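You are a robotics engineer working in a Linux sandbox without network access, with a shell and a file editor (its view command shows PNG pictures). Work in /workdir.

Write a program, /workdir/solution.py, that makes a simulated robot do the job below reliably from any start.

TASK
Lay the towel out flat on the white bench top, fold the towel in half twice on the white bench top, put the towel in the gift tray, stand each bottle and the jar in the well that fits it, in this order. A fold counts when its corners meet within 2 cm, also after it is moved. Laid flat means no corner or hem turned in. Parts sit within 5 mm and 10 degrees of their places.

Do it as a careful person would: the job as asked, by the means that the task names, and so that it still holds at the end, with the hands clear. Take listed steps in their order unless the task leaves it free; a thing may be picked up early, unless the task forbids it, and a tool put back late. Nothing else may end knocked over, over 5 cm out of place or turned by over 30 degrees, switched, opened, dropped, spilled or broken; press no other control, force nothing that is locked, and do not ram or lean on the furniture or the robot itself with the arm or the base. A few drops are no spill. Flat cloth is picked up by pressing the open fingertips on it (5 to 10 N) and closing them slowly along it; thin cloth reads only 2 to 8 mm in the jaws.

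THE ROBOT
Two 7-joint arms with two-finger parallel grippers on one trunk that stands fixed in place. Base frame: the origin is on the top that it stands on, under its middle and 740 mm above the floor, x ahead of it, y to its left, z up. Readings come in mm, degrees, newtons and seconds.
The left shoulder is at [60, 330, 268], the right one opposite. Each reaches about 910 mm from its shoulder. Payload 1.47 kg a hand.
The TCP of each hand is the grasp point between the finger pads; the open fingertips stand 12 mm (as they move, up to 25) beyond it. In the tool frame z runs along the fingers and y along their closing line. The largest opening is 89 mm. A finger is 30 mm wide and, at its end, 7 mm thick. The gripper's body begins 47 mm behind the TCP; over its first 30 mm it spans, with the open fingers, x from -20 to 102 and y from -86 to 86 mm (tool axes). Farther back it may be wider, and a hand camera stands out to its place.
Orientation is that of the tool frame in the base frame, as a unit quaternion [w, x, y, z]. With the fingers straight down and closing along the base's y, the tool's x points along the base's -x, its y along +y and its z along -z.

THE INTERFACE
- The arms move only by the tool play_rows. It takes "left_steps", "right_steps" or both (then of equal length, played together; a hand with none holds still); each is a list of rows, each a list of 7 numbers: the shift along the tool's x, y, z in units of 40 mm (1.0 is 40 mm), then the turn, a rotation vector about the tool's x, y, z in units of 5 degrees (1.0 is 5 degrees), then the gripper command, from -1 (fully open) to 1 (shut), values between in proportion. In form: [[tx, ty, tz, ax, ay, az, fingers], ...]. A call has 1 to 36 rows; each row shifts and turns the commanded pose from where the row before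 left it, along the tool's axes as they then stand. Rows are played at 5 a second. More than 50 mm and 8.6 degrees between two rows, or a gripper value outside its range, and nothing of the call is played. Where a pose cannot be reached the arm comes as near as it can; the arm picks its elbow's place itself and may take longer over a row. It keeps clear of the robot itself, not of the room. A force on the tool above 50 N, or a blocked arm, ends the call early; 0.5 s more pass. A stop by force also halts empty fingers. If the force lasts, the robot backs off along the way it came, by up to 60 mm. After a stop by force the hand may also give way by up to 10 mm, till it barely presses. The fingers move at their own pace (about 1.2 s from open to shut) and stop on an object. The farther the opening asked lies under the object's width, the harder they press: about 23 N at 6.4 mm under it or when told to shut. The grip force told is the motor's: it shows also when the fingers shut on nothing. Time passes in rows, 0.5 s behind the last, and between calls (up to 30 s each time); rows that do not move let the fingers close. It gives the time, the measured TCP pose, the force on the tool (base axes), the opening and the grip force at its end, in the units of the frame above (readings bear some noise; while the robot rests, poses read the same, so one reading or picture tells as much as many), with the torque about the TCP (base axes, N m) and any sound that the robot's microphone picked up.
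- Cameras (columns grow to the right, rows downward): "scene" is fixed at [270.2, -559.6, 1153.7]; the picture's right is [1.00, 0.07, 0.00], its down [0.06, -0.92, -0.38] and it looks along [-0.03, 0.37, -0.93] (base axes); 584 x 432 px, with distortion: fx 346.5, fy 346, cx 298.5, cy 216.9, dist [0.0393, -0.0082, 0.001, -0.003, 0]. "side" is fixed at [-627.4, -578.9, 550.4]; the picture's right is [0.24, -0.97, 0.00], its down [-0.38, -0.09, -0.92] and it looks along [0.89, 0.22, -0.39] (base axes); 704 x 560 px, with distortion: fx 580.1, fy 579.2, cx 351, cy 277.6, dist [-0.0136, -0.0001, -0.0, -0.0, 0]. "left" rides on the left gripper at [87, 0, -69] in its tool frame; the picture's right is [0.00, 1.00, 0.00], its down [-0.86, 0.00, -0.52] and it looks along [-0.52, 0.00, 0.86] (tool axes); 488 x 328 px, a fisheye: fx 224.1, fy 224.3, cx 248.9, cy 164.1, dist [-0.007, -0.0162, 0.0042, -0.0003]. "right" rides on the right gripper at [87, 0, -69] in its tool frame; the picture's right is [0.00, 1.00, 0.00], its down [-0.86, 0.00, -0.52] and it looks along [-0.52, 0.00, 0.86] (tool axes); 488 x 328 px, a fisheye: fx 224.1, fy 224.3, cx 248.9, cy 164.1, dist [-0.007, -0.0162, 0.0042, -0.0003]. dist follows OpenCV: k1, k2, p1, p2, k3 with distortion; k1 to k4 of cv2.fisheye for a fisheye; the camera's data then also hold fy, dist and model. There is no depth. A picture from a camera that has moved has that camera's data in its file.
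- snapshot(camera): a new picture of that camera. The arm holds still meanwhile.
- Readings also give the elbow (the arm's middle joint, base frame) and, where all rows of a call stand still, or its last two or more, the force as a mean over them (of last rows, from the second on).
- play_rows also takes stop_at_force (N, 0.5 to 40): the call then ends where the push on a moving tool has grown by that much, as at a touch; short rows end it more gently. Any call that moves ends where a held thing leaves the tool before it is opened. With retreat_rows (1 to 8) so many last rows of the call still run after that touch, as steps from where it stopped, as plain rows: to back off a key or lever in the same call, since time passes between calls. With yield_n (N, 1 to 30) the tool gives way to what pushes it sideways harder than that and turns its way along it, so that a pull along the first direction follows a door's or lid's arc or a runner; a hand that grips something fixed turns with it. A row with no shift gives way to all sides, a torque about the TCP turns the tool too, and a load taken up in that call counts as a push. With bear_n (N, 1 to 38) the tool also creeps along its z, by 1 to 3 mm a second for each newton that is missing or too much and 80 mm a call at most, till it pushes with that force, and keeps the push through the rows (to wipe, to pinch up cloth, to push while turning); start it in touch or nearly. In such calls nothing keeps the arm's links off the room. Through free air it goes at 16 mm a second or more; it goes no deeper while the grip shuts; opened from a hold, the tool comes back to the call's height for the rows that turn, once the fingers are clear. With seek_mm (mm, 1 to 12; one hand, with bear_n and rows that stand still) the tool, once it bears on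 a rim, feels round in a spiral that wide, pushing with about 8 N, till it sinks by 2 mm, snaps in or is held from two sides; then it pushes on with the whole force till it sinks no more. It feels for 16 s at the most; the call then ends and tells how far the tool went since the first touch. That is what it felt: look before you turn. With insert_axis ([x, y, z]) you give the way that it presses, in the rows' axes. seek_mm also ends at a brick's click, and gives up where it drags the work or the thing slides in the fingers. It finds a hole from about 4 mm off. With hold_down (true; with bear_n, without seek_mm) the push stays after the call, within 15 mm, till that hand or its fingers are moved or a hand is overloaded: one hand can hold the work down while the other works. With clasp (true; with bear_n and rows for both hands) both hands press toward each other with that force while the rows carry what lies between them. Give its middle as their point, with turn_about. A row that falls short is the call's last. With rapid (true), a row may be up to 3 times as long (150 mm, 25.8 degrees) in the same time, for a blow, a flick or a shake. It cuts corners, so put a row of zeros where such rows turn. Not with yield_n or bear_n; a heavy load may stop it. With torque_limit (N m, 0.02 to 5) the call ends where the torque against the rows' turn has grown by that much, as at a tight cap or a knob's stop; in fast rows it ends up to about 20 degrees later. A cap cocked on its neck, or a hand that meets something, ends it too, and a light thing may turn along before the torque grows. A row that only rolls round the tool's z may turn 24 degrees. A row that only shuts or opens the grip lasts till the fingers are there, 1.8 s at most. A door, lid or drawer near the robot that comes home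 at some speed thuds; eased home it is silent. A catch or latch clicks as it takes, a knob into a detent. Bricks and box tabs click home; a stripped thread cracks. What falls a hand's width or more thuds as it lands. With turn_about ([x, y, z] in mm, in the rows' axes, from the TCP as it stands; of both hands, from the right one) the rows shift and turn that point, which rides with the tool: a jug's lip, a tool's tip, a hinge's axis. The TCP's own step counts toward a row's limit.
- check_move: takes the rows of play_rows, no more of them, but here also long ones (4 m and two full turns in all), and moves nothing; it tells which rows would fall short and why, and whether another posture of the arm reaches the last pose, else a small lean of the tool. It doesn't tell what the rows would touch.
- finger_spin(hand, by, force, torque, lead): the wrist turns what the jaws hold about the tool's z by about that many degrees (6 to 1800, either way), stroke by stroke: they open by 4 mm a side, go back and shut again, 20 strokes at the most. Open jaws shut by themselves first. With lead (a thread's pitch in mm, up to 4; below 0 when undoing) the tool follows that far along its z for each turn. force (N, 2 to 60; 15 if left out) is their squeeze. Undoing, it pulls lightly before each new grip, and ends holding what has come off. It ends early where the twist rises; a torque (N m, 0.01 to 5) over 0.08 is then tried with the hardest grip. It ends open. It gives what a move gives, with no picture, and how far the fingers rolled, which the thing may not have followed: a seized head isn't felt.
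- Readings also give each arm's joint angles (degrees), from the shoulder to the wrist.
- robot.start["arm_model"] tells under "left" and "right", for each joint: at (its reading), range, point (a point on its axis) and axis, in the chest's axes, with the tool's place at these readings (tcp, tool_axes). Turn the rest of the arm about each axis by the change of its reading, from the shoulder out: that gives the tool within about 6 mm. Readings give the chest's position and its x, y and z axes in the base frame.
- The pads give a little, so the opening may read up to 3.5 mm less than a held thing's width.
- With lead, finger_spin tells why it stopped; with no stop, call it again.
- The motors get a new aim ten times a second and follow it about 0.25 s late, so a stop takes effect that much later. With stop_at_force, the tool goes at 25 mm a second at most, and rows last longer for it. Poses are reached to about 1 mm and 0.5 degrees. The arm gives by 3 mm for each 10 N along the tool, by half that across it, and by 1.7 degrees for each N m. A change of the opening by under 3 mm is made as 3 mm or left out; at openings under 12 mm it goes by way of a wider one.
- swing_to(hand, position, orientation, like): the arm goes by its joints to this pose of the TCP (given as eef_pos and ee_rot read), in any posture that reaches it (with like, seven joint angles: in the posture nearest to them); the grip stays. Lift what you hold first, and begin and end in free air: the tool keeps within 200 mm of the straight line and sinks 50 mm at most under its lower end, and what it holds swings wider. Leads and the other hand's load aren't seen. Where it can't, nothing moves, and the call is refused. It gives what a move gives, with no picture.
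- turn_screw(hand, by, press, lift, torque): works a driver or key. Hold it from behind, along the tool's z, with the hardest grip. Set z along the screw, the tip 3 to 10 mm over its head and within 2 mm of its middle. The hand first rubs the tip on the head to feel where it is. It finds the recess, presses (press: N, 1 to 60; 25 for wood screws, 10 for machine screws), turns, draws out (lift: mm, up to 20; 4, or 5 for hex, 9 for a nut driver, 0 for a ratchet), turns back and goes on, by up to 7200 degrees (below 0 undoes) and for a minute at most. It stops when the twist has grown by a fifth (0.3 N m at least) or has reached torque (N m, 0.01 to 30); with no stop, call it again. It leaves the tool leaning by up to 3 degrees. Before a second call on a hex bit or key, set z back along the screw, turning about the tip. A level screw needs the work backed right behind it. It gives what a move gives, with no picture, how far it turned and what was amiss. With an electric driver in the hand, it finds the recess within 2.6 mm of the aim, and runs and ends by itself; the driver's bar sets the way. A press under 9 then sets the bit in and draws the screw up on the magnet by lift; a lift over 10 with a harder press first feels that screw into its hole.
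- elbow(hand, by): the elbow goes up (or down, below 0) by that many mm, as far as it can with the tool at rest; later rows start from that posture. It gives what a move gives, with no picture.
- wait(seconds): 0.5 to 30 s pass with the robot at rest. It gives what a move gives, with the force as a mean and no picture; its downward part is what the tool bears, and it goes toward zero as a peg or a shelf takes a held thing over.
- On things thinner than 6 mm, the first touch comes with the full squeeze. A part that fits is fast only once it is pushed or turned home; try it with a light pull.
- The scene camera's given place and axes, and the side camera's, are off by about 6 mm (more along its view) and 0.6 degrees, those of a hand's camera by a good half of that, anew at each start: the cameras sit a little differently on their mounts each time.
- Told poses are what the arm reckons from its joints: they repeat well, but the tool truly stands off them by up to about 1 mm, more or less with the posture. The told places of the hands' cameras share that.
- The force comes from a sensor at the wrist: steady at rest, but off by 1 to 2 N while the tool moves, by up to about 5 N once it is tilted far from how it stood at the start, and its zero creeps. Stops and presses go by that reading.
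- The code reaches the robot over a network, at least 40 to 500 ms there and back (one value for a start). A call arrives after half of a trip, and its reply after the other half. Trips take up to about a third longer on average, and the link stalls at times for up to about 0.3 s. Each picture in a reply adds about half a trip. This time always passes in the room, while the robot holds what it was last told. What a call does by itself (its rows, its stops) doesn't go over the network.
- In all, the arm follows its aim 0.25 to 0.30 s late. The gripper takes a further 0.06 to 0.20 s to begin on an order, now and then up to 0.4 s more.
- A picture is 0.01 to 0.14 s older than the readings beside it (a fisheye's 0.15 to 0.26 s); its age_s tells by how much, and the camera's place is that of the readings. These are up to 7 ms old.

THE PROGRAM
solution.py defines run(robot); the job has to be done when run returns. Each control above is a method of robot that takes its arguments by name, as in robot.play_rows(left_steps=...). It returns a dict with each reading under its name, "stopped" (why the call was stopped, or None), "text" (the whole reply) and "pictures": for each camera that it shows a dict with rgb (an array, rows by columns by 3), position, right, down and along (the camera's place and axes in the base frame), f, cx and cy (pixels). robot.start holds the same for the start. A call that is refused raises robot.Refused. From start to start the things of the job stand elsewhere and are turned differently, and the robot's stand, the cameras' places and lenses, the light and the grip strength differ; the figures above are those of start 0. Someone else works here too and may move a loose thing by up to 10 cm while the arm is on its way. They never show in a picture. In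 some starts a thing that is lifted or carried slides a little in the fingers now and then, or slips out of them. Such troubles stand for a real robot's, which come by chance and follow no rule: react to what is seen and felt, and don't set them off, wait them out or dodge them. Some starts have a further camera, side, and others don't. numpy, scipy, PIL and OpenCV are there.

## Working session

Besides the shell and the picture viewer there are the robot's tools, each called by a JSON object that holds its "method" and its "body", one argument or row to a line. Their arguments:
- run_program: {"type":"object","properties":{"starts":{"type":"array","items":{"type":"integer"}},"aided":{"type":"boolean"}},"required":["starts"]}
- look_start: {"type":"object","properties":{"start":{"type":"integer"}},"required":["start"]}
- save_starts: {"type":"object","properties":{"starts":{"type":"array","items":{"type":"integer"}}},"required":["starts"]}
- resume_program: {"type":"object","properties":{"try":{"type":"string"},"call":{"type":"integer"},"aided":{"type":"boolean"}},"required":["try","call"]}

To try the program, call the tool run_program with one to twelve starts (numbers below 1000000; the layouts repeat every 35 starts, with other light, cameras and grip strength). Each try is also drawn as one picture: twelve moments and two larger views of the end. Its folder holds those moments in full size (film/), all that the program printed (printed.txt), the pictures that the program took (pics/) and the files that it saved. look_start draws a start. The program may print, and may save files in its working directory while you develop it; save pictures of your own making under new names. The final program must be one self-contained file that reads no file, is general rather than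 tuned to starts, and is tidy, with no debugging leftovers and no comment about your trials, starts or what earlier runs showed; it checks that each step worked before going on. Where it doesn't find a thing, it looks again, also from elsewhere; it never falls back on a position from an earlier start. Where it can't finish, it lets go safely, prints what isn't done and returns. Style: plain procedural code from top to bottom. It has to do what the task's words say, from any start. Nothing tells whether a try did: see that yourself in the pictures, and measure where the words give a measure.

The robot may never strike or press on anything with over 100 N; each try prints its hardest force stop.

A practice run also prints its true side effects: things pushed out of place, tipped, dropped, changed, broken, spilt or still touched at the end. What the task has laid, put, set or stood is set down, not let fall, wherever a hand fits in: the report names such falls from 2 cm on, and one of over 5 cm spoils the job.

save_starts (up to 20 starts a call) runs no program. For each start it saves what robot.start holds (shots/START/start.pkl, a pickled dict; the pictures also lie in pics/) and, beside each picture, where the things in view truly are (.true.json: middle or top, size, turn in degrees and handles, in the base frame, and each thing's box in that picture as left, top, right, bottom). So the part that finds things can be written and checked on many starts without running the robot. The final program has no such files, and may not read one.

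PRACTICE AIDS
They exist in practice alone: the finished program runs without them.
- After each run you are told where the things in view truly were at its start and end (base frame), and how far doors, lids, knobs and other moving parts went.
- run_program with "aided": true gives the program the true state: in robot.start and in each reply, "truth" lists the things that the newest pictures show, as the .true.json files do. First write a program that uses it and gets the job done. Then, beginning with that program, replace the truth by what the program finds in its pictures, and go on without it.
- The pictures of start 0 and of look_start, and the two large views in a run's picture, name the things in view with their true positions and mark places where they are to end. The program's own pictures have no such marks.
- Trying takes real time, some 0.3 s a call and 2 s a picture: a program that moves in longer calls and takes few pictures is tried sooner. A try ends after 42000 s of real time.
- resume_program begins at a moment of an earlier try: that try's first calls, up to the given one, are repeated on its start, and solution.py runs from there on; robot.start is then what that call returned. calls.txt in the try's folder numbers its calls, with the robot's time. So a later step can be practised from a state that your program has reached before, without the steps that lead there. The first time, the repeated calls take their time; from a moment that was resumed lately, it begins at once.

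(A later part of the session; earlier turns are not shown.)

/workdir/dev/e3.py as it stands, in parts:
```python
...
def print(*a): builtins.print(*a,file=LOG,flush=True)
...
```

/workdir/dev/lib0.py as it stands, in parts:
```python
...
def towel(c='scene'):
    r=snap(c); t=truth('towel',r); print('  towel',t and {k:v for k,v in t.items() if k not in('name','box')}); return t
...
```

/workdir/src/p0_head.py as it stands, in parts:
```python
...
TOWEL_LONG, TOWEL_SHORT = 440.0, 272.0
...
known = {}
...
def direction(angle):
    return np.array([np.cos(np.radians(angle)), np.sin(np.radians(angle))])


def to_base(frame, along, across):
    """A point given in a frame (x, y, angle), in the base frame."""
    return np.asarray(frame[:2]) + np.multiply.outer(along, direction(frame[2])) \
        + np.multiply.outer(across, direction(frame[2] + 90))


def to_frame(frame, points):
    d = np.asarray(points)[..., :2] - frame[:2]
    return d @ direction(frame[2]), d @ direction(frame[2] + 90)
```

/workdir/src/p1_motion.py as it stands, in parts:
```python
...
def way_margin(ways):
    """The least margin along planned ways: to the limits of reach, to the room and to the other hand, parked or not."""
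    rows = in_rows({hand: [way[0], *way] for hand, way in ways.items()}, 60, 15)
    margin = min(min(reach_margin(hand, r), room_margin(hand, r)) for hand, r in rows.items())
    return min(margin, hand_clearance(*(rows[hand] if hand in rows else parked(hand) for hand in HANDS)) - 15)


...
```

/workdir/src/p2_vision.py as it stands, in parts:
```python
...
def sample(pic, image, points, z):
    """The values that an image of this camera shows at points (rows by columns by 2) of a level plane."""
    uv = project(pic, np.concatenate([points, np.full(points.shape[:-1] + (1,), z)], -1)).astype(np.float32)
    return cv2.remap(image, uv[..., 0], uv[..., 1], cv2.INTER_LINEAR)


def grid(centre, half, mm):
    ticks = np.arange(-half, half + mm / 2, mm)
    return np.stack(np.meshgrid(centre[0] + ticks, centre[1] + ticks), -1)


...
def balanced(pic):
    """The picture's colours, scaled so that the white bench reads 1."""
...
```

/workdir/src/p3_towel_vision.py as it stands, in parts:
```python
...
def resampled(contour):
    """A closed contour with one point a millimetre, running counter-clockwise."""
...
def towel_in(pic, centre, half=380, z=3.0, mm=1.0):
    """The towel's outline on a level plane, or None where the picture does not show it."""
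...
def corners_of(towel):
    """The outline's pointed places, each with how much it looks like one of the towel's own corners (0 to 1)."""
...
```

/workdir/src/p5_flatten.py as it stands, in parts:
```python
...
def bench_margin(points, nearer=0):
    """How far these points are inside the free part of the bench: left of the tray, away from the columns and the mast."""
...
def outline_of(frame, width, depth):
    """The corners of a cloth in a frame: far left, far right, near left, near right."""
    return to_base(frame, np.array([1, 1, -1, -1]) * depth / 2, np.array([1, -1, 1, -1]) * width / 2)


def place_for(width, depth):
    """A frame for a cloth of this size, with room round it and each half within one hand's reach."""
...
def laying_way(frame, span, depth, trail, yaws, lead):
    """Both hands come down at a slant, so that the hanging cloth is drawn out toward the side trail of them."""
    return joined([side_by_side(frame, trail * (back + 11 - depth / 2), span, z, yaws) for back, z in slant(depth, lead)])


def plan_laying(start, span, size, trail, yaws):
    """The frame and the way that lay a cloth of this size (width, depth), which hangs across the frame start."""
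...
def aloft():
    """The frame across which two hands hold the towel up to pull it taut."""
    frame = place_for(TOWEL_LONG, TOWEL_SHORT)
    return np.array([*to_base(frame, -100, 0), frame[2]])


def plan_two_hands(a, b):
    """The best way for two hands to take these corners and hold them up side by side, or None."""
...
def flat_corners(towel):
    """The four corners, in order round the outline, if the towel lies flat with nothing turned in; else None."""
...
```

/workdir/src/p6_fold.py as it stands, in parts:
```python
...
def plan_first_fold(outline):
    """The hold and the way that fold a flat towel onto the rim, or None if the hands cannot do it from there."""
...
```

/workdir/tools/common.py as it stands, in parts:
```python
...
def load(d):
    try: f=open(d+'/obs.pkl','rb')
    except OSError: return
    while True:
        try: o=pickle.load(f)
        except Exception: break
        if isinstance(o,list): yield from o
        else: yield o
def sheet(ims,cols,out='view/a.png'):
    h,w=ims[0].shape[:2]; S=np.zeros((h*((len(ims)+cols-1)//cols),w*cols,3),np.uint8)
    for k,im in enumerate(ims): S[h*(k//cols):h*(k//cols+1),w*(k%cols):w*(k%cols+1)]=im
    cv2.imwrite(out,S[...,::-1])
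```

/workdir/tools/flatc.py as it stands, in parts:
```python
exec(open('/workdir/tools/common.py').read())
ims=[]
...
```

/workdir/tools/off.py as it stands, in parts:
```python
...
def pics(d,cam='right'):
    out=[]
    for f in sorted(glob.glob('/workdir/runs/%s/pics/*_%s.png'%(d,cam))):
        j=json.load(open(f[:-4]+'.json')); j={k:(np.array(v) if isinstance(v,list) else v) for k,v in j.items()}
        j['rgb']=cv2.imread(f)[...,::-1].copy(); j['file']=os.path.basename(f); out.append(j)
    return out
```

View /workdir/runs/099_start62/film.png

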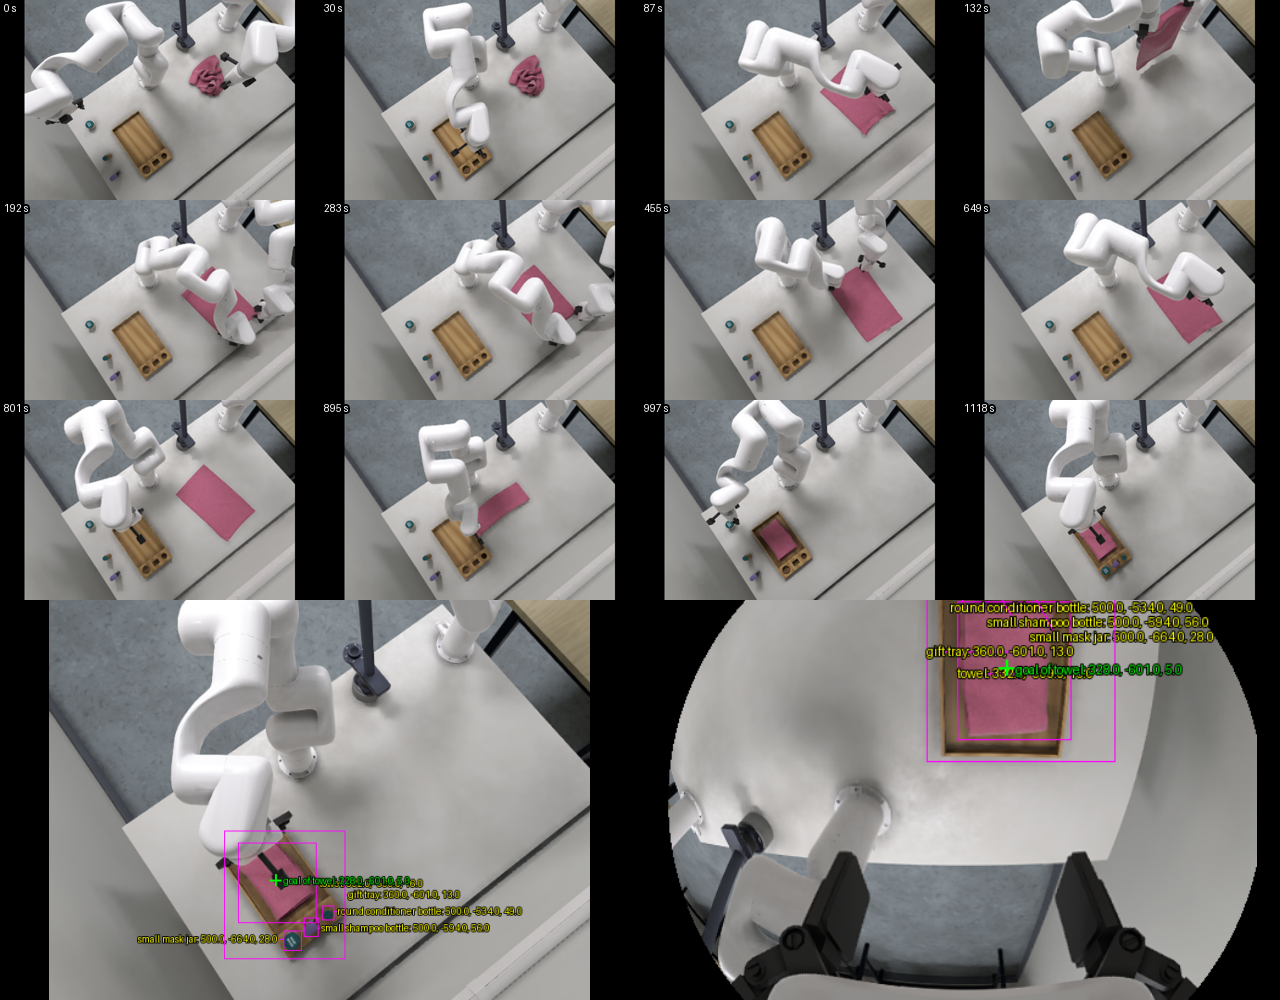

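```bash
cd /workdir && ls runs/099_start62/pics | tr '\n' ' '; cat runs/099_start62/pics/$(ls runs/099_start62/pics | grep json | head -1); cat src/p2_vision.py src/p3_towel_vision.py; cat tools/obsview.py; cat tools/common.py
```

```text
000_left.json 000_left.png 000_right.json 000_right.png 000_scene.json 000_scene.png 000_side.json 000_side.png 001_scene.json 001_scene.png 004_right.json 004_right.png 007_right.json 007_right.png 009_right.json 009_right.png 012_right.json 012_right.png 014_right.json 014_right.png 017_right.json 017_right.png 019_right.json 019_right.png 021_right.json 021_right.png 022_scene.json 022_scene.png 024_left.json 024_left.png 053_right.json 053_right.png 059_scene.json 059_scene.png 061_right.json 061_right.png 083_right.json 083_right.png 104_right.json 104_right.png 128_right.json 128_right.png 145_right.json 145_right.png 164_right.json 164_right.png 183_right.json 183_right.png 202_right.json 202_right.png 227_right.json 227_right.png 248_right.json 248_right.png 266_right.json 266_right.png 287_right.json 287_right.png 312_right.json 312_right.png 332_right.json 332_right.png 353_scene.json 353_scene.png 355_right.json 355_right.png 358_right.json 358_right.png 377_right.json 377_right.png 379_right.json 379_right.png 387_right.json 387_right.png 393_right.json 393_right.png 400_right.json 400_right.png 403_right.json 403_right.png 413_right.json 413_right.png 420_right.json 420_right.png 426_right.json 426_right.png 429_right.json 429_right.png 433_right.json 433_right.png 434_scene.json 434_scene.png 436_right.json 436_right.png 437_scene.json 437_scene.png 439_right.json 439_right.png 440_scene.json 440_scene.png 442_right.json 442_right.png 444_right.json 444_right.png 448_right.json 448_right.png 454_right.json 454_right.png 461_right.json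 461_right.png 463_right.json 463_right.png 469_right.json 469_right.png 473_right.json 473_right.png 476_right.json 476_right.png 478_right.json 478_right.png 482_right.json 482_right.png 488_right.json 488_right.png 495_right.json 495_right.png 497_right.json 497_right.png 501_right.json 501_right.png 507_right.json 507_right.png 515_right.json 515_right.png {"position": [298.9, -74.1, 441.1], "right": [-0.0012, 1.0, -0.0012], "down": [0.8567, 0.0016, 0.5159], "along": [0.5159, -0.0004, -0.8567], "f": 224.1, "cx": 248.9, "cy": 164.1, "fy": 224.3, "dist": [-0.007, -0.0162, 0.0042, -0.0003], "model": "fisheye", "age_s": 0.217}# ---------------------------------------------------------------- pictures

def camera_axes(pic):
    return np.column_stack([pic["right"], pic["down"], pic["along"]])


def remounted(pic, offset):
    """A picture whose camera is shifted and turned by an offset, given along and about its own axes."""
    axes = camera_axes(pic)
    right, down, along = (axes @ Rotation.from_rotvec(offset[3:], degrees=True).as_matrix()).T
    return {**pic, "position": pic["position"] + axes @ offset[:3], "right": right, "down": down, "along": along}


def picture(camera):
    pic = known["robot"].snapshot(camera=camera)["pictures"][camera]
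    return remounted(pic, known["mount"].get(camera, np.zeros(6)))


def project(pic, points):
    d = np.asarray(points, float) - pic["position"]
    x, y, z, k = d @ pic["right"], d @ pic["down"], d @ pic["along"], pic["dist"]
    if pic["model"] == "fisheye":
        r = np.hypot(x, y) + 1e-9
        theta = np.arctan2(r, z)
        t2 = np.minimum(theta, 1.5) ** 2
        scale = theta * (1 + t2 * (k[0] + t2 * (k[1] + t2 * (k[2] + t2 * k[3])))) / r
        u, v = x * scale, y * scale
    else:
        x, y = (np.clip(c / np.maximum(z, 1e-3), -1.4, 1.4) for c in (x, y))
        r2 = x * x + y * y
        scale = 1 + r2 * (k[0] + r2 * (k[1] + r2 * k[4]))
        u = x * scale + 2 * k[2] * x * y + k[3] * (r2 + 2 * x * x)
        v = y * scale + k[2] * (r2 + 2 * y * y) + 2 * k[3] * x * y
    return np.stack([u * pic["f"] + pic["cx"], v * pic["fy"] + pic["cy"]], -1)


def sample(pic, image, points, z):
    """The values that an image of this camera shows at points (rows by columns by 2) of a level plane."""
    uv = project(pic, np.concatenate([points, np.full(points.shape[:-1] + (1,), z)], -1)).astype(np.float32)
    return cv2.remap(image, uv[..., 0], uv[..., 1], cv2.INTER_LINEAR)


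def grid(centre, half, mm):
    ticks = np.arange(-half, half + mm / 2, mm)
    return np.stack(np.meshgrid(centre[0] + ticks, centre[1] + ticks), -1)


def unhidden(pic):
    """1 where a picture shows the room, 0 on a fisheye's dark rim and on the hand's own open fingers."""
    v, u = np.indices(pic["rgb"].shape[:2])
    seen = (u > 1) & (v > 1) & (u < u.max() - 1) & (v < v.max() - 1)
    if pic["model"] == "fisheye":
        x, y = (u - pic["cx"]) / pic["f"], (v - pic["cy"]) / pic["f"]
        seen &= (np.hypot(x, y) < 1.0) & ((y < 0.09) | ((abs(x) < 0.25) & (y < 0.48)))
    return seen.astype(np.float32)


def balanced(pic):
    """The picture's colours, scaled so that the white bench reads 1."""
    rgb = pic["rgb"].astype(np.float32)
    pixels = rgb[unhidden(pic) > 0][::5]
    pale = pixels[np.ptp(pixels, axis=1) < 0.25 * pixels.max(1)]
    light = pale.sum(1)
    return rgb / np.median(pale[light >= np.percentile(light, 50)], axis=0)


def view_pose(hand, point, height, yaw):
    """The pose that holds the camera over a point, with that point in the middle of the picture's free part."""
    p = pose(point, height, unwound(hand, point, yaw), 15)
    p[:3] -= tool_axes(p[3:]) @ CAMERA_ON_TOOL
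    return p


def look_down(point, height, yaws, hands=HANDS):
    """Take a picture from above a point, with the hand and the yaw that get there best. Returns hand and picture."""
    options = []
    for hand, yaw, back in itertools.product(hands, yaws, (0, 50, 100, 150)):
        over = point + back * unit(np.array([380.0, 0.0]) - point)
        goal = view_pose(hand, over, height, yaw)
        margin = way_margin({hand: [goal]})
        now = pose_of(hand)
        effort = np.linalg.norm(goal[:2] - now[:2]) / 5 + abs(goal[3] - now[3])
        options.append((20 * min(margin, 10) - 4 * back - effort, hand, goal))
    _, hand, goal = max(options, key=lambda option: option[0])
    travel({hand: goal}, {hand: WIDEST})
    pic = picture(hand)
    for arm in HANDS:
        unwind(arm)
    return hand, pic


# ---------------------------------------------------------------- seeing the towel

def resampled(contour):
    """A closed contour with one point a millimetre, running counter-clockwise."""
    if cv2.contourArea(contour.astype(np.float32), True) < 0:
        contour = contour[::-1]
    closed = np.vstack([contour, contour[:1]])
    run = np.concatenate([[0], np.cumsum(np.linalg.norm(np.diff(closed, axis=0), axis=1))])
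    at = np.arange(0, run[-1], 1.0)
    return np.column_stack([np.interp(at, run, closed[:, 0]), np.interp(at, run, closed[:, 1])])


def towel_in(pic, centre, half=380, z=3.0, mm=1.0):
    """The towel's outline on a level plane, or None where the picture does not show it."""
    points = grid(centre, half, mm)
    top = sample(pic, balanced(pic), points, z)
    seen = sample(pic, unhidden(pic), points, z) > 0.99
    red, green, blue = np.moveaxis(cv2.GaussianBlur(top, (0, 0), 1.0), -1, 0)
    pink = (red + blue) / 2 - green
    sure = (pink > 0.2 * (red + green + blue + 0.2) / 3) & (red > blue) & (blue > 0.9 * green) & seen
    count, labels, stats, _ = cv2.connectedComponentsWithStats(sure.astype(np.uint8))
    if count < 2 or stats[1:, cv2.CC_STAT_AREA].max() * mm * mm < 3000:
        return None
    sure = (labels == 1 + stats[1:, cv2.CC_STAT_AREA].argmax()).astype(np.uint8)
    inner = cv2.erode(sure, np.ones((7, 7), np.uint8)).astype(np.float32)
    weight = cv2.GaussianBlur(inner, (0, 0), 6)
    level = cv2.GaussianBlur(pink * inner, (0, 0), 6) / np.maximum(weight, 1e-4)
    mask = ((pink > level / 2) & (weight > 0.003) & seen | (inner > 0)).astype(np.uint8)
    contour = max(cv2.findContours(mask, cv2.RETR_EXTERNAL, cv2.CHAIN_APPROX_NONE)[0], key=cv2.contourArea)[:, 0]
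    open_view = cv2.erode(seen.astype(np.uint8), np.ones((7, 7), np.uint8), borderValue=0)
    outline = resampled(points[0, 0] + mm * contour.astype(float))
    return {"outline": outline, "area": cv2.contourArea(outline.astype(np.float32)), "picture": pic,
            "centre": points[mask > 0].mean(0), "whole": open_view[contour[:, 1], contour[:, 0]].all()}


def fitted_line(points):
    middle = points.mean(0)
    way = np.linalg.svd(points - middle, full_matrices=False)[2][0]
    return middle, way * np.sign(way @ (points[-1] - points[0]))


def crossing(line_a, line_b):
    (p, u), (q, v) = line_a, line_b
    return p + u * np.linalg.lstsq(np.column_stack([u, -v]), q - p, rcond=None)[0][0]


def straight_run(outline, start, sense):
    """How far the outline runs straight on from a corner, and its direction there."""
    length = 20
    for longer in range(30, min(len(outline) // 2, 520), 10):
        points = outline[(start + sense * np.arange(5, longer)) % len(outline)]
        middle, way = fitted_line(points)
        if abs((points - middle) @ [-way[1], way[0]]).max() > 1.5 + 0.015 * longer:
            break
        length = longer
    return length, fitted_line(outline[(start + sense * np.arange(5, min(length, 50))) % len(outline)]), \
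        outline[(start + sense * length) % len(outline)]


def shadow_beside(pic, grey, tip, way, outward, length):
    """How much darker the bench is just outside an edge than farther off: a crease throws a shadow, a hem hardly."""
    along = tip + np.arange(8, min(length, 50), 3)[:, None] * way
    profile = np.median(sample(pic, grey, along[:, None] + np.arange(5, 24, 2)[:, None] * outward, 0.0), axis=0)
    return max(0.0, 1 - profile[:2].mean() / max(profile[3:].max(), 1e-3))


def corners_of(towel):
    """The outline's pointed places, each with how much it looks like one of the towel's own corners (0 to 1)."""
    outline, pic = towel["outline"], towel["picture"]
    grey = balanced(pic)[..., 1].copy()
    ahead, behind = np.roll(outline, -16, 0) - outline, outline - np.roll(outline, 16, 0)
    bend = wrap(np.degrees(np.arctan2(ahead[:, 1], ahead[:, 0]) - np.arctan2(behind[:, 1], behind[:, 0])))
    peaks = (bend > 35) & (bend >= np.max([np.roll(bend, k) for k in range(-14, 15)], axis=0))
    corners = []
    for i in np.nonzero(peaks)[0]:
        runs = [straight_run(outline, i, sense) for sense in (1, -1)]
        ways = [line[1] for _, line, _ in runs]
        angle = wrap(heading(ways[1]) - heading(ways[0]))
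        if not 0 < angle < 150:
            continue
        tip = crossing(runs[0][1], runs[1][1])
        blunt = np.linalg.norm(outline - tip, axis=1).min()
        if blunt > 7:
            tip = outline[i]
        shadow = max(shadow_beside(pic, grey, tip, way, direction(heading(way) - 90 * sense), run[0])
                     for way, run, sense in zip(ways, runs, (1, -1)))
        shortest = min(run[0] for run in runs)
        likeness = np.exp(-((angle - 90) / 22) ** 2 - (max(shadow - 0.1, 0) / 0.08) ** 2 - (max(blunt - 3, 0) / 4) ** 2) \
            * min(1.0, 0.4 + shortest / 80)
        corners.append({"tip": tip, "inward": heading(ways[0] + ways[1]), "angle": angle, "shadow": shadow,
                        "likeness": likeness, "edges": [(run[0], unit(run[2] - tip)) for run in runs]})
    return corners


def long_axis(outline):
    (_, _), (width, height), angle = cv2.minAreaRect(outline.astype(np.float32))
    return angle if width > height else angle + 90


def search_towel():
    """A rough outline of the towel, from the fixed camera or else from the hands'."""
    middle = known["bench"][:2]
    towel = towel_in(picture("scene"), middle, 760, mm=2.0)
    if towel is None:
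        travel({})
        towel = towel_in(picture("scene"), middle, 760, mm=2.0)
    for y in (0, 300, -300):
        if towel is None:
            towel = towel_in(look_down(np.array([350.0, y]), 520, (0,))[1], middle, 760, mm=2.0)
    if towel is None:
        raise Trouble("the towel is not to be seen")
    return towel


def look_at_towel(centre=None, axis=90.0, height=490):
    """The towel's whole outline, seen from right above it."""
    towel = None
    for _ in range(4):
        if centre is None:
            rough = search_towel()
            centre, axis = rough["centre"], long_axis(rough["outline"])
        hand, pic = look_down(centre, height, (axis + 90, axis - 90))
        towel = towel_in(pic, centre)
        if towel is not None and towel["whole"]:
            break
        centre, axis = (None, axis) if towel is None else (towel["centre"], long_axis(towel["outline"]))
        height += 25
    if towel is None:
        raise Trouble("the towel is not to be seen")
    return {**towel, "hand": hand}


import sys,pickle,glob,os
exec(''.join(open(f).read() for f in sorted(glob.glob('/workdir/src/p[0-3]*.py'))))
def load(f):
    out=[]
    if not os.path.exists(f): return out
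    with open(f,'rb') as h:
        while True:
            try: out.append(pickle.load(h))
            except EOFError: return out
# obsview.py out cols size tags(comma or all) rundirs[:i,j] ; each run starts a new row
if __name__=='__main__':
  out,cols,sz,tags=sys.argv[1],int(sys.argv[2]),int(sys.argv[3]),sys.argv[4].split(',')
  R=int(os.environ.get('R',290)); tiles=[]
  for d in sys.argv[5:]:
    d,_,sel=d.partition(':'); sel=[int(v) for v in sel.split(',')] if sel else None
    G=load(d+'/grips.pkl')
    for k,o in enumerate(load(d+'/obs.pkl')):
        if (tags!=['all'] and o['tag'] not in tags) or (sel and k not in sel): continue
        cam,t=o['cam'],o['truth']
        if o['tag']!='top':
            im=cam['rgb'].copy()
            if t:
                for i,c in enumerate(t['own_corners']): cv2.putText(im,str(i),tuple(int(v) for v in project(cam,c)),0,0.5,(255,255,0),1)
            if t and cam['model']!='fisheye':
                u,v=project(cam,t['centre']); r=130; im=cv2.getRectSubPix(im,(2*r,2*r),(float(u),float(v)))
            else: im=im[:,80:408]
            im=cv2.resize(im,(sz,sz),interpolation=cv2.INTER_AREA)
        else:
            c=o['centre']; mm=2*R/sz
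            im=sample(cam,balanced(cam),grid(c,R,mm),3.)[:sz,:sz]; im=np.ascontiguousarray(np.clip(im*215,0,255).astype(np.uint8).transpose(1,0,2)[::-1,::-1])
            px=lambda q:(int((c[1]+R-q[1])/mm),int((c[0]+R-q[0])/mm))
            if t:
                for i,q in enumerate(t['own_corners']): cv2.circle(im,px(q),2,(0,255,255),-1); cv2.putText(im,'%d'%i,px(q),0,0.4,(255,255,0),1)
            tw=towel_in(cam,c)
            for q in corners_of(tw) if tw else []:
                if q['likeness']>0.08: cv2.putText(im,'%d'%(q['likeness']*10),px(q['tip']-22*direction(q['inward'])+[-8,8]),0,0.4,(0,0,0),1)
            for i,g in G:
                if i==k:
                    for h,p in g.items(): cv2.line(im,px(p[:2]+23*direction(p[3]+90)),px(p[:2]-23*direction(p[3]+90)),(0,160,0) if h=='left' else (0,0,255),2)
        cv2.putText(im,'%s #%d %s %s'%(os.path.basename(d.rstrip('/')).replace('start',''),k,o['tag'],t and t['lies_open']),(2,12),0,0.42,(0,0,255),1)
        tiles.append(im)
    while len(tiles)%cols and not os.environ.get('FLOW'): tiles.append(np.zeros((sz,sz,3),np.uint8))
  while len(tiles)%cols: tiles.append(np.zeros((sz,sz,3),np.uint8))
  cv2.imwrite(out,np.vstack([np.hstack(tiles[i:i+cols]) for i in range(0,len(tiles),cols)])[...,::-1])
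import pickle,glob,sys,ast,numpy as np
exec('\n'.join(open(f).read() for f in sorted(glob.glob('/workdir/src/p*.py'))))
np.set_printoptions(suppress=True,precision=1,linewidth=200)
def load(d):
    try: f=open(d+'/obs.pkl','rb')
    except OSError: return
    while True:
        try: o=pickle.load(f)
        except Exception: break
        if isinstance(o,list): yield from o
        else: yield o
def sheet(ims,cols,out='view/a.png'):
    h,w=ims[0].shape[:2]; S=np.zeros((h*((len(ims)+cols-1)//cols),w*cols,3),np.uint8)
    for k,im in enumerate(ims): S[h*(k//cols):h*(k//cols+1),w*(k%cols):w*(k%cols+1)]=im
    cv2.imwrite(out,S[...,::-1])
```

```bash
cd /workdir && cat > tools/pics.py <<'E'
# pics.py rundir [first last] [cols size R]: top views of the hand pictures of any run (no hooks needed)
exec(open('/workdir/tools/common.py').read())
import json,os
def loadpic(f):
    p=json.load(open(f[:-4]+'.json')); p={k:(np.array(v) if isinstance(v,list) else v) for k,v in p.items()}; p['rgb']=cv2.imread(f)[...,::-1].copy(); p.setdefault('model','plain'); return p
def flat_info(towel):
    corners=[c for c in corners_of(towel) if abs(c["angle"]-90)<25]
    s='n%d ang %s area %.3f'%(len(corners),[int(c['angle']) for c in corners_of(towel)],towel['area']/TOWEL_LONG/TOWEL_SHORT)
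    if len(corners)==4:
        tips=np.array([c['tip'] for c in corners]); sides=np.linalg.norm(np.roll(tips,-1,0)-tips,axis=1)
        s+=' sides %s astray %.1f'%(np.int32(sides),max(abs(cv2.pointPolygonTest(tips.astype(np.float32),tuple(p),True)) for p in towel['outline'][::5]))
    return s
if __name__=='__main__':
    d=sys.argv[1]; a=[int(v) for v in sys.argv[2:]]; a+=[22,9999,6,250,290][len(a):]; first,last,cols,sz,R=a
    ims=[]
    for f in sorted(glob.glob(d+'/pics/*_right.png')+glob.glob(d+'/pics/*_left.png'),key=lambda f:int(os.path.basename(f).split('_')[0])):
        n=int(os.path.basename(f).split('_')[0])
        if not first<=n<=last: continue
        pic=loadpic(f); c=pic['position'][:2]; t=towel_in(pic,c)
        if t is None: continue
        c=t['centre']; r=R if pic['position'][2]>350 else R*0.6; mm=2*r/sz
        im=sample(pic,balanced(pic),grid(c,r,mm),3.)[:sz,:sz]; im=np.ascontiguousarray(np.clip(im*215,0,255).astype(np.uint8).transpose(1,0,2)[::-1,::-1])
        px=lambda q:(int((c[1]+r-q[1])/mm),int((c[0]+r-q[0])/mm))
        if pic['position'][2]>420:
            for q in corners_of(t):
                if q['likeness']>0.08: cv2.putText(im,'%d'%(q['likeness']*10),px(q['tip']-22*direction(q['inward'])+[-8,8]),0,0.4,(0,0,0),1)
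            print(n,bool(flat_corners(t)),t['whole'],flat_info(t))
        cv2.putText(im,str(n),(2,12),0,0.42,(0,0,255),1); ims.append(im)
    sheet(ims,cols)
E
python3 tools/pics.py runs/099_start62 22 380 5 320
```

```text
24 False True n2 ang [122, 130, 125, 119, 97, 93] area 0.352
53 False True n3 ang [78, 60, 89, 88] area 0.889
61 False True n3 ang [80, 60, 90, 87] area 0.890
83 True True n4 ang [89, 93, 89, 91] area 0.993 sides [265 433 279 434] astray 5.6
104 False True n4 ang [95, 90, 87, 84] area 0.955 sides [262 415 286 417] astray 6.0
128 False True n4 ang [82, 85, 91, 92] area 0.898 sides [274 386 277 397] astray 8.9
145 True True n4 ang [97, 93, 92, 93] area 0.997 sides [259 433 277 434] astray 7.3
164 True True n4 ang [93, 95, 96, 94] area 0.996 sides [262 432 275 433] astray 5.8
183 True True n4 ang [93, 95, 91, 94] area 0.996 sides [267 433 277 433] astray 5.3
202 False True n4 ang [98, 88, 93, 92] area 0.979 sides [253 434 278 434] astray 9.0
227 True True n4 ang [90, 91, 91, 93] area 0.995 sides [265 435 277 437] astray 8.2
248 True True n4 ang [96, 87, 91, 91] area 0.993 sides [263 434 278 435] astray 7.3
266 False True n4 ang [94, 97, 90, 95] area 0.997 sides [257 435 277 435] astray 6.4
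287 False True n4 ang [99, 86, 94, 92] area 0.986 sides [256 436 277 434] astray 8.2
312 True True n4 ang [89, 92, 90, 96] area 1.003 sides [267 437 276 435] astray 6.8
332 True True n4 ang [90, 92, 93, 88] area 0.998 sides [265 434 279 436] astray 5.5
355 True True n4 ang [97, 85, 92, 94] area 0.996 sides [265 439 277 429] astray 7.9
358 False False n4 ang [97, 86, 110, 94] area 0.993 sides [265 439 264 428] astray 13.3
```

View /workdir/view/a.png

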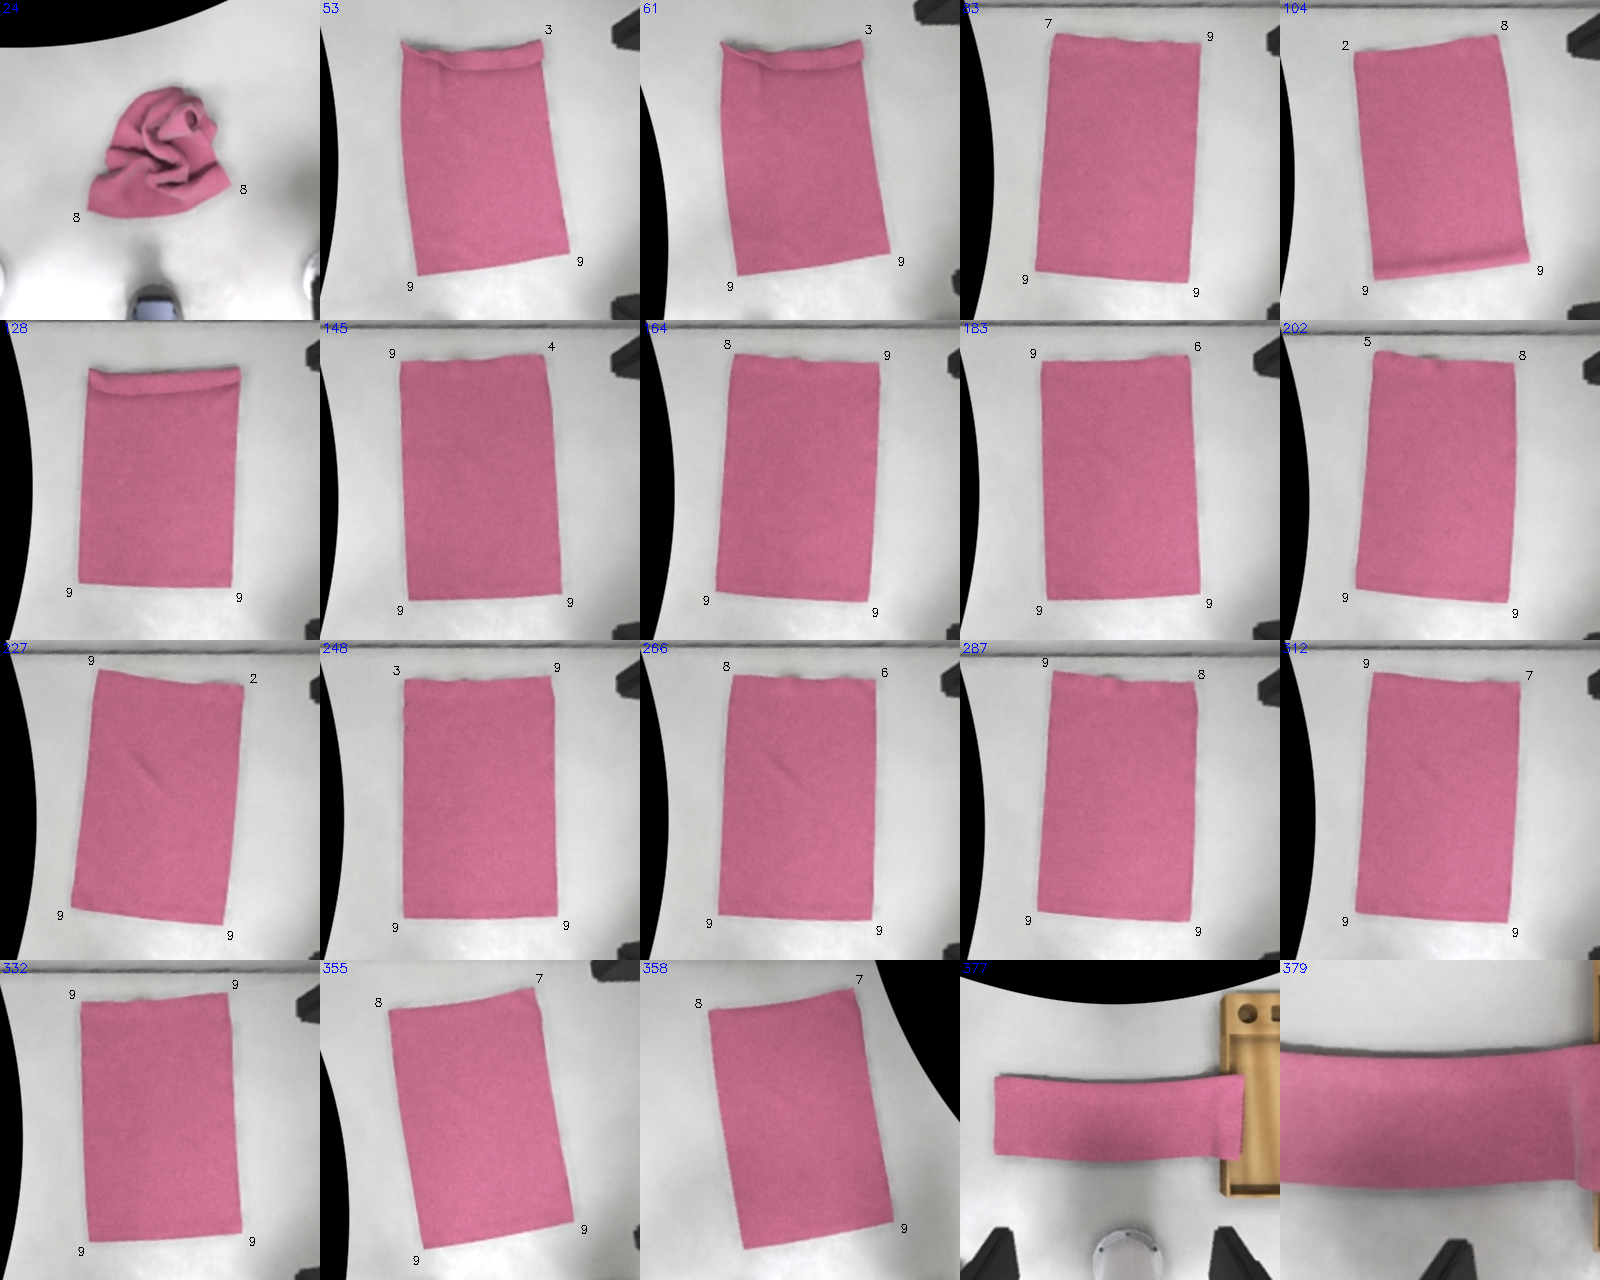

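```bash
cd /workdir; cat > /tmp/sw.py <<'E'
exec(open('tools/common.py').read())
import time
from multiprocessing import Pool
TR=[(360,-600,0),(360,-400,0),(360,-300,0),(360,-250,0),(360,-200,0),(360,-150,0),(310,-550,0),(260,-500,0),(607,-382,45),(537,-311,45)]
def mk(f,w,d):
    c=outline_of(f,w,d); return [dict(tip=p,inward=f[2]+a) for p,a in zip(c,(-135,135,-45,45))], resampled(c[[0,1,3,2]])
def job(tray):
    known.clear(); known.update(places={},tray=np.array(tray,float)); known['bench']=np.array([*to_base(tray,-40,350),tray[2]])
    f=place_for(272.,440.); s='%s place %s\n'%(tray,f)
    for shift in (-40,0,40):
        s+='  shift %3d '%shift
        for slew in (-60,-45,-30,-15,0,15,30,45,60):
            g=np.array([*to_base(f,shift,0),f[2]+slew]); cs,o=mk(g,272,440)
            p=plan_first_fold(o); l=[plan_two_hands(cs[0],cs[2]),plan_two_hands(cs[1],cs[3])]
            s+='%4d:%s%s%s(%3d)'%(slew,'F' if p else '-','L' if l[0] else '-','R' if l[1] else '-',bench_margin(outline_of(g,272,440)))
        s+='\n'
    return s
with Pool() as P: print(''.join(P.map(job,TR)))
E
nproc; time python3 /tmp/sw.py
```

```text
2
(360, -600, 0) place [420.   0.   0.]
  shift -40  -60:FLR( 27) -45:FLR( -8) -30:FL-(-28) -15:FLR(  1)   0:FLR( 18)  15:FLR(  1)  30:F-R(-28)  45:FLR( -8)  60:FLR( 27)
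  shift   0  -60:FLR( 46) -45:FLR( 28) -30:F-R( 11) -15:FLR( 31)   0:FLR( 39)  15:FLR( 31)  30:FL-( 11)  45:FLR( 28)  60:FLR( 46)
  shift  40  -60:F-R( 32) -45:F-R(  8) -30:F-R(  1) -15:--R( 12)   0:---( 40)  15:-L-( 12)  30:FL-(  1)  45:FL-(  8)  60:FL-( 32)
(360, -400, 0) place [420.   0.   0.]
  shift -40  -60:FLR( 27) -45:FLR( -8) -30:FL-(-28) -15:FLR(  1)   0:FLR( 18)  15:FLR(  1)  30:F-R(-28)  45:FLR( -8)  60:FLR( 27)
  shift   0  -60:FLR( 38) -45:FLR( 28) -30:F-R( 11) -15:FLR( 31)   0:FLR( 39)  15:FLR( 31)  30:FL-( 11)  45:FLR( 28)  60:FLR( 38)
  shift  40  -60:F-R( 32) -45:F-R(  8) -30:F-R(  1) -15:--R( 12)   0:---( 40)  15:-L-( 12)  30:FL-(  1)  45:FL-(  8)  60:FL-( 32)
(360, -300, 0) place [420.   0.   0.]
  shift -40  -60:FL-(-61) -45:FL-(-54) -30:FL-(-30) -15:FL-(  1)   0:FLR( 18)  15:FL-(  1)  30:F--(-30)  45:FL-(-54)  60:FL-(-61)
  shift   0  -60:FL-(-61) -45:FL-(-54) -30:F--(-30) -15:FL-(  9)   0:FLR( 39)  15:FL-(  9)  30:FL-(-30)  45:FL-(-54)  60:FL-(-61)
  shift  40  -60:F--(-61) -45:F--(-54) -30:F--(-30) -15:---(  9)   0:---( 40)  15:-L-(  9)  30:FL-(-30)  45:FL-(-54)  60:FL-(-61)
(360, -250, 0) place [440.  20.   0.]
  shift -40  -60:FL-(-91) -45:FL-(-84) -30:FL-(-60) -15:FL-(-20)   0:FLR( 11)  15:FL-(-20)  30:FL-(-60)  45:FL-(-84)  60:FL-(-91)
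  shift   0  -60:FL-(-91) -45:F--(-84) -30:F--(-60) -15:F--(-20)   0:---( 31)  15:FL-(-20)  30:FL-(-60)  45:FL-(-84)  60:FL-(-91)
  shift  40  -60:F--(-91) -45:F--(-84) -30:---(-60) -15:---(-20)   0:---( 20)  15:---(-20)  30:-L-(-60)  45:FL-(-84)  60:FL-(-91)
(360, -200, 0) place [460.  60.   0.]
  shift -40  -60:FL-(-101) -45:FL-(-94) -30:F--(-70) -15:FL-(-30)   0:FLR( -6)  15:FL-(-30)  30:FL-(-70)  45:FL-(-94)  60:FL-(-101)
  shift   0  -60:F--(-101) -45:F--(-94) -30:F--(-70) -15:---(-30)   0:---( 21)  15:-L-(-30)  30:FL-(-70)  45:FL-(-94)  60:FL-(-101)
  shift  40  -60:F--(-101) -45:F--(-94) -30:---(-70) -15:---(-30)   0:---(  0)  15:---(-30)  30:-L-(-70)  45:FL-(-94)  60:FL-(-101)
(360, -150, 0) place [460. 100.   0.]
  shift -40  -60:F--(-111) -45:FL-(-104) -30:F--(-80) -15:FL-(-40)   0:F--(-31)  15:FL-(-40)  30:FL-(-80)  45:FL-(-104)  60:F--(-111)
  shift   0  -60:F--(-111) -45:F--(-104) -30:F--(-80) -15:---(-40)   0:---(  3)  15:-L-(-40)  30:FL-(-80)  45:FL-(-104)  60:F--(-111)
  shift  40  -60:F--(-111) -45:F--(-104) -30:---(-80) -15:---(-40)   0:---(  0)  15:---(-40)  30:-L-(-80)  45:FL-(-104)  60:F--(-111)
(310, -550, 0) place [400.   0.   0.]
  shift -40  -60:FLR( 19) -45:FL-(-26) -30:FL-(-48) -15:FLR(-15)   0:FLR(  9)  15:FLR(-15)  30:F-R(-48)  45:F-R(-26)  60:FLR( 19)
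  shift   0  -60:F-R( 35) -45:F-R(  9) -30:F-R( -8) -15:--R( 15)   0:---( 28)  15:-L-( 15)  30:FL-( -8)  45:FL-(  9)  60:FL-( 35)
  shift  40  -60:F-R(  2) -45:F-R(-21) -30:--R(-28) -15:---(-17)   0:---( 10)  15:---(-17)  30:-L-(-28)  45:FL-(-21)  60:FL-(  2)
(260, -500, 0) place [360.   0.   0.]
  shift -40  -60:FLR(  3) -45:FL-(-59) -30:F--(-88) -15:F--(-46)   0:FLR( -1)  15:F--(-46)  30:F--(-88)  45:F-R(-59)  60:FLR(  3)
  shift   0  -60:F-R( 19) -45:F--(-26) -30:F--(-48) -15:--R(-15)   0:-LR(  9)  15:-L-(-15)  30:F--(-48)  45:F--(-26)  60:FL-( 19)
  shift  40  -60:F-R( -7) -45:F-R(-31) -30:--R(-38) -15:---(-27)   0:---(  0)  15:---(-27)  30:-L-(-38)  45:FL-(-31)  60:FL-( -7)
(607, -382, 45) place [400. -60.  45.]
  shift -40  -60:FL-(-20) -45:FL-(-60) -30:---(-55) -15:---(-11)   0:F-R( -8)  15:F-R(-54)  30:F-R(-60)  45:F-R(-22)  60:FL-( 13)
  shift   0  -60:FL-( 13) -45:F--(-20) -30:---(-17) -15:--R(  0)   0:FLR( 28)  15:F--(-14)  30:F--(-22)  45:FL-( 10)  60:FL-( 13)
  shift  40  -60:F--( 10) -45:F-R(-13) -30:---(-19) -15:---( -9)   0:---( 18)  15:FL-( -9)  30:FL-(-19)  45:FL-(-13)  60:FL-( 10)
(537, -311, 45) place [400. -60.  45.]
  shift -40  -60:FL-(-86) -45:FL-(-79) -30:---(-55) -15:---(-16)   0:F-R( -8)  15:F--(-54)  30:F--(-60)  45:F--(-79)  60:FL-(-86)
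  shift   0  -60:FL-(-86) -45:F--(-79) -30:---(-55) -15:---(-16)   0:FLR( 28)  15:F--(-16)  30:F--(-55)  45:FL-(-79)  60:FL-(-86)
  shift  40  -60:F--(-86) -45:F--(-79) -30:---(-55) -15:---(-16)   0:---( 19)  15:FL-(-16)  30:FL-(-55)  45:FL-(-79)  60:FL-(-86)

real	0m21.105s
user	0m34.195s
sys	0m0.067s
```

```bash
cd /workdir && cat > /tmp/sw.py <<'E'
exec(open('tools/common.py').read())
import time
from multiprocessing import Pool
TR=[(360,-600,0),(360,-400,0),(360,-300,0),(360,-250,0),(360,-200,0),(360,-150,0),(310,-550,0),(260,-500,0),(607,-382,45),(537,-311,45)]
def mk(f,w,d):
    c=outline_of(f,w,d); return [dict(tip=p,inward=f[2]+a) for p,a in zip(c,(-135,135,-45,45))], resampled(c[[0,1,3,2]])
def use(g):
    cs,o=mk(g,272,440); p=plan_first_fold(o); l=[plan_two_hands(cs[0],cs[2]),plan_two_hands(cs[1],cs[3])]
    return ('F' if p else '-')+('L' if l[0] else '-')+('R' if l[1] else '-')
def job(tray):
    known.clear(); known.update(places={},tray=np.array(tray,float)); known['bench']=np.array([*to_base(tray,-40,350),tray[2]])
    f=place_for(272.,440.); s='%s place %s\n'%(tray,f)
    cs,_=mk(np.array([*place_for(440.,272.)]),260,100)
    for name,(a,b) in (('far',(0,1)),('near',(2,3))):
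        p=plan_two_hands(cs[a],cs[b])
        if not p: s+='  %s no plan\n'%name; continue
        grips,lift,yaws,trail=p
        fr,over,way=plan_laying(aloft(),245,(272.,440.),trail,yaws)
        s+='  %s trail %d now %s hands end %.0f %s m %.0f\n'%(name,trail,fr,to_frame(fr,way['left'][-1])[0],use(fr),way_margin(way))
        for slew in (-30,-15,0,15,30,45):
            opts=[]
            for shift,aside in itertools.product(range(-60,81,20),(0,-40,40,80)):
                g=np.array([*to_base(f,shift,aside),f[2]+slew]); c=outline_of(g,272,440)
                if bench_margin(c,45)<15: continue
                lead=next((l for l in (90,60,45,30,15,0) if way_margin(laying_way(g,245,440,trail,yaws,l))>0),None)
                if lead is not None: opts.append('%d/%d/%d%s'%(shift,aside,lead,use(g)))
            s+='     slew %d: %s\n'%(slew,' '.join(opts[:12]))
    return s
with Pool() as P: print(''.join(P.map(job,TR)))
E
time python3 /tmp/sw.py
```

```text
(360, -600, 0) place [420.   0.   0.]
  far trail -1 now [420.   0.   0.] hands end 209 FLR m 0
     slew -30: -40/80/15F-R -20/-40/0FLR -20/40/15FLR -20/80/30F-R
     slew -15: -40/-40/0FLR -20/0/0FLR -20/-40/15FLR -20/40/0FLR -20/80/0F-R 0/0/15FLR 0/-40/30FLR 0/40/15FLR 0/80/15FLR
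     slew 0: -60/0/30FLR -40/0/45FLR -40/-40/0FLR -40/40/0FLR -20/0/60FLR -20/-40/30FLR -20/40/30FLR 0/0/90FLR 0/-40/45FLR 0/40/45FLR 0/80/30F-R
     slew 15: -60/80/15FLR -40/40/0FLR -40/80/30FLR -20/0/0FLR -20/-40/0FLR -20/40/15FLR -20/80/45FLR 0/0/15FLR 0/-40/15FLR 0/40/30FLR 0/80/60FLR
     slew 30: -20/-40/15FLR -20/40/0FLR -20/80/0FLR
     slew 45: -60/0/0F-R -60/-40/15FLR -40/0/60FLR -40/-40/15FLR -20/0/60FLR -20/-40/30FLR -20/40/45FLR 0/0/60FLR 0/-40/30FLR
  near trail 1 now [420. -40.   0.] hands end 209 FLR m 13
     slew -30: 
     slew -15: 
     slew 0: 
     slew 15: 
     slew 30: 
     slew 45: 
(360, -400, 0) place [420.   0.   0.]
  far trail -1 now [420.   0.   0.] hands end 209 FLR m 0
     slew -30: -40/80/15F-R -20/-40/0FLR -20/40/15FLR -20/80/30F-R
     slew -15: -40/-40/0FLR -20/0/0FLR -20/-40/15FLR -20/40/0FLR -20/80/0F-R 0/0/15FLR 0/-40/30FLR 0/40/15FLR 0/80/15FLR
     slew 0: -60/0/30FLR -40/0/45FLR -40/-40/0FLR -40/40/0FLR -20/0/60FLR -20/-40/30FLR -20/40/30FLR 0/0/90FLR 0/-40/45FLR 0/40/45FLR 0/80/30F-R
     slew 15: -60/80/15FLR -40/40/0FLR -40/80/30FLR -20/0/0FLR -20/-40/0FLR -20/40/15FLR -20/80/45FLR 0/0/15FLR 0/-40/15FLR 0/40/30FLR 0/80/60FLR
     slew 30: -20/-40/15FLR -20/40/0FLR -20/80/0FLR
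     slew 45: -60/0/0F-R -40/0/60FLR -20/0/60FLR -20/40/45FLR 0/0/60FLR
  near trail 1 now [420. -40.   0.] hands end 209 FLR m 13
     slew -30: 
     slew -15: 
     slew 0: 
     slew 15: 
     slew 30: 
     slew 45: 
(360, -300, 0) place [420.   0.   0.]
  far trail -1 now [420.  40. -15.] hands end 209 FLR m 10
     slew -30: -40/80/15F-R -20/80/30F-R
     slew -15: 0/40/0FLR 0/80/0FLR
     slew 0: 
     slew 15: 
     slew 30: 
     slew 45: 
  near trail 1 now [420. -40.   0.] hands end 209 FLR m 13
     slew -30: 
     slew -15: 
     slew 0: 
     slew 15: 
     slew 30: 
     slew 45: 
(360, -250, 0) place [440.  20.   0.]
  far trail -1 now [420.  60. -15.] hands end 209 FLR m 8
     slew -30: -60/80/15F-R -40/80/30F-R
     slew -15: -20/40/0FLR -20/80/0FLR
     slew 0: 
     slew 15: 
     slew 30: 
     slew 45: 
  near trail 1 now [420.  20.   0.] hands end 209 FLR m 7
     slew -30: 
     slew -15: 
     slew 0: 
     slew 15: 
     slew 30: 
     slew 45: 
(360, -200, 0) place [460.  60.   0.]
  far trail -1 now [420.  60.   0.] hands end 209 FLR m 14
     slew -30: 
     slew -15: -40/80/0F-R
     slew 0: -60/0/15F-R -40/0/30FLR
     slew 15: 
     slew 30: 
     slew 45: 
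  near trail 1 now [420.  60.   0.] hands end 209 FLR m -1
     slew -30: 
     slew -15: 
     slew 0: 
     slew 15: 
     slew 30: 
     slew 45: 
(360, -150, 0) place [460. 100.   0.]
  far no plan
  near no plan
(310, -550, 0) place [400.   0.   0.]
  far trail -1 now [380.   0.   0.] hands end 209 FLR m 3
     slew -30: 
     slew -15: 
     slew 0: -60/0/0FLR -40/0/30FLR -20/0/45FLR -20/-40/0FLR -20/40/0FLR
     slew 15: -60/80/0F-R -40/80/15FLR
     slew 30: 
     slew 45: -60/-40/0FLR -40/0/0F-R -40/-40/15FLR
  near trail 1 now [380. -40.   0.] hands end 209 FLR m 5
     slew -30: 
     slew -15: 
     slew 0: 
     slew 15: 
     slew 30: 
     slew 45: 
(260, -500, 0) place [360.   0.   0.]
  far trail -1 now [340.   0.   0.] hands end 209 -LR m -4
     slew -30: 
     slew -15: 
     slew 0: 
     slew 15: 
     slew 30: 
     slew 45: 
  near trail 1 now [360.   0.   0.] hands end -209 -LR m 4
     slew -30: 
     slew -15: 
     slew 0: 
     slew 15: 
     slew 30: 
     slew 45: 
(607, -382, 45) place [400. -60.  45.]
  far trail -1 now [ 414.1 -102.4   30. ] hands end 209 --- m 9
     slew -30: 
     slew -15: -40/0/0--- -40/-40/15--- -20/0/15--R -20/-40/30---
     slew 0: -20/40/0-LR
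     slew 15: 
     slew 30: 
     slew 45: 
  near trail 1 now [428.3 -88.3  30. ] hands end 209 --- m 2
     slew -30: 
     slew -15: 
     slew 0: 
     slew 15: 
     slew 30: 
     slew 45: 
(537, -311, 45) place [400. -60.  45.]
  far trail -1 now [357.6 -45.9  45. ] hands end 209 -LR m 8
     slew -30: 
     slew -15: 
     slew 0: -20/40/0-LR
     slew 15: 
     slew 30: 
     slew 45: 
  near trail 1 now [385.9 -17.6  45. ] hands end 209 -LR m 1
     slew -30: 
     slew -15: 
     slew 0: 
     slew 15: 
     slew 30: 
     slew 45: 

real	0m19.716s
user	0m32.716s
sys	0m0.063s
```

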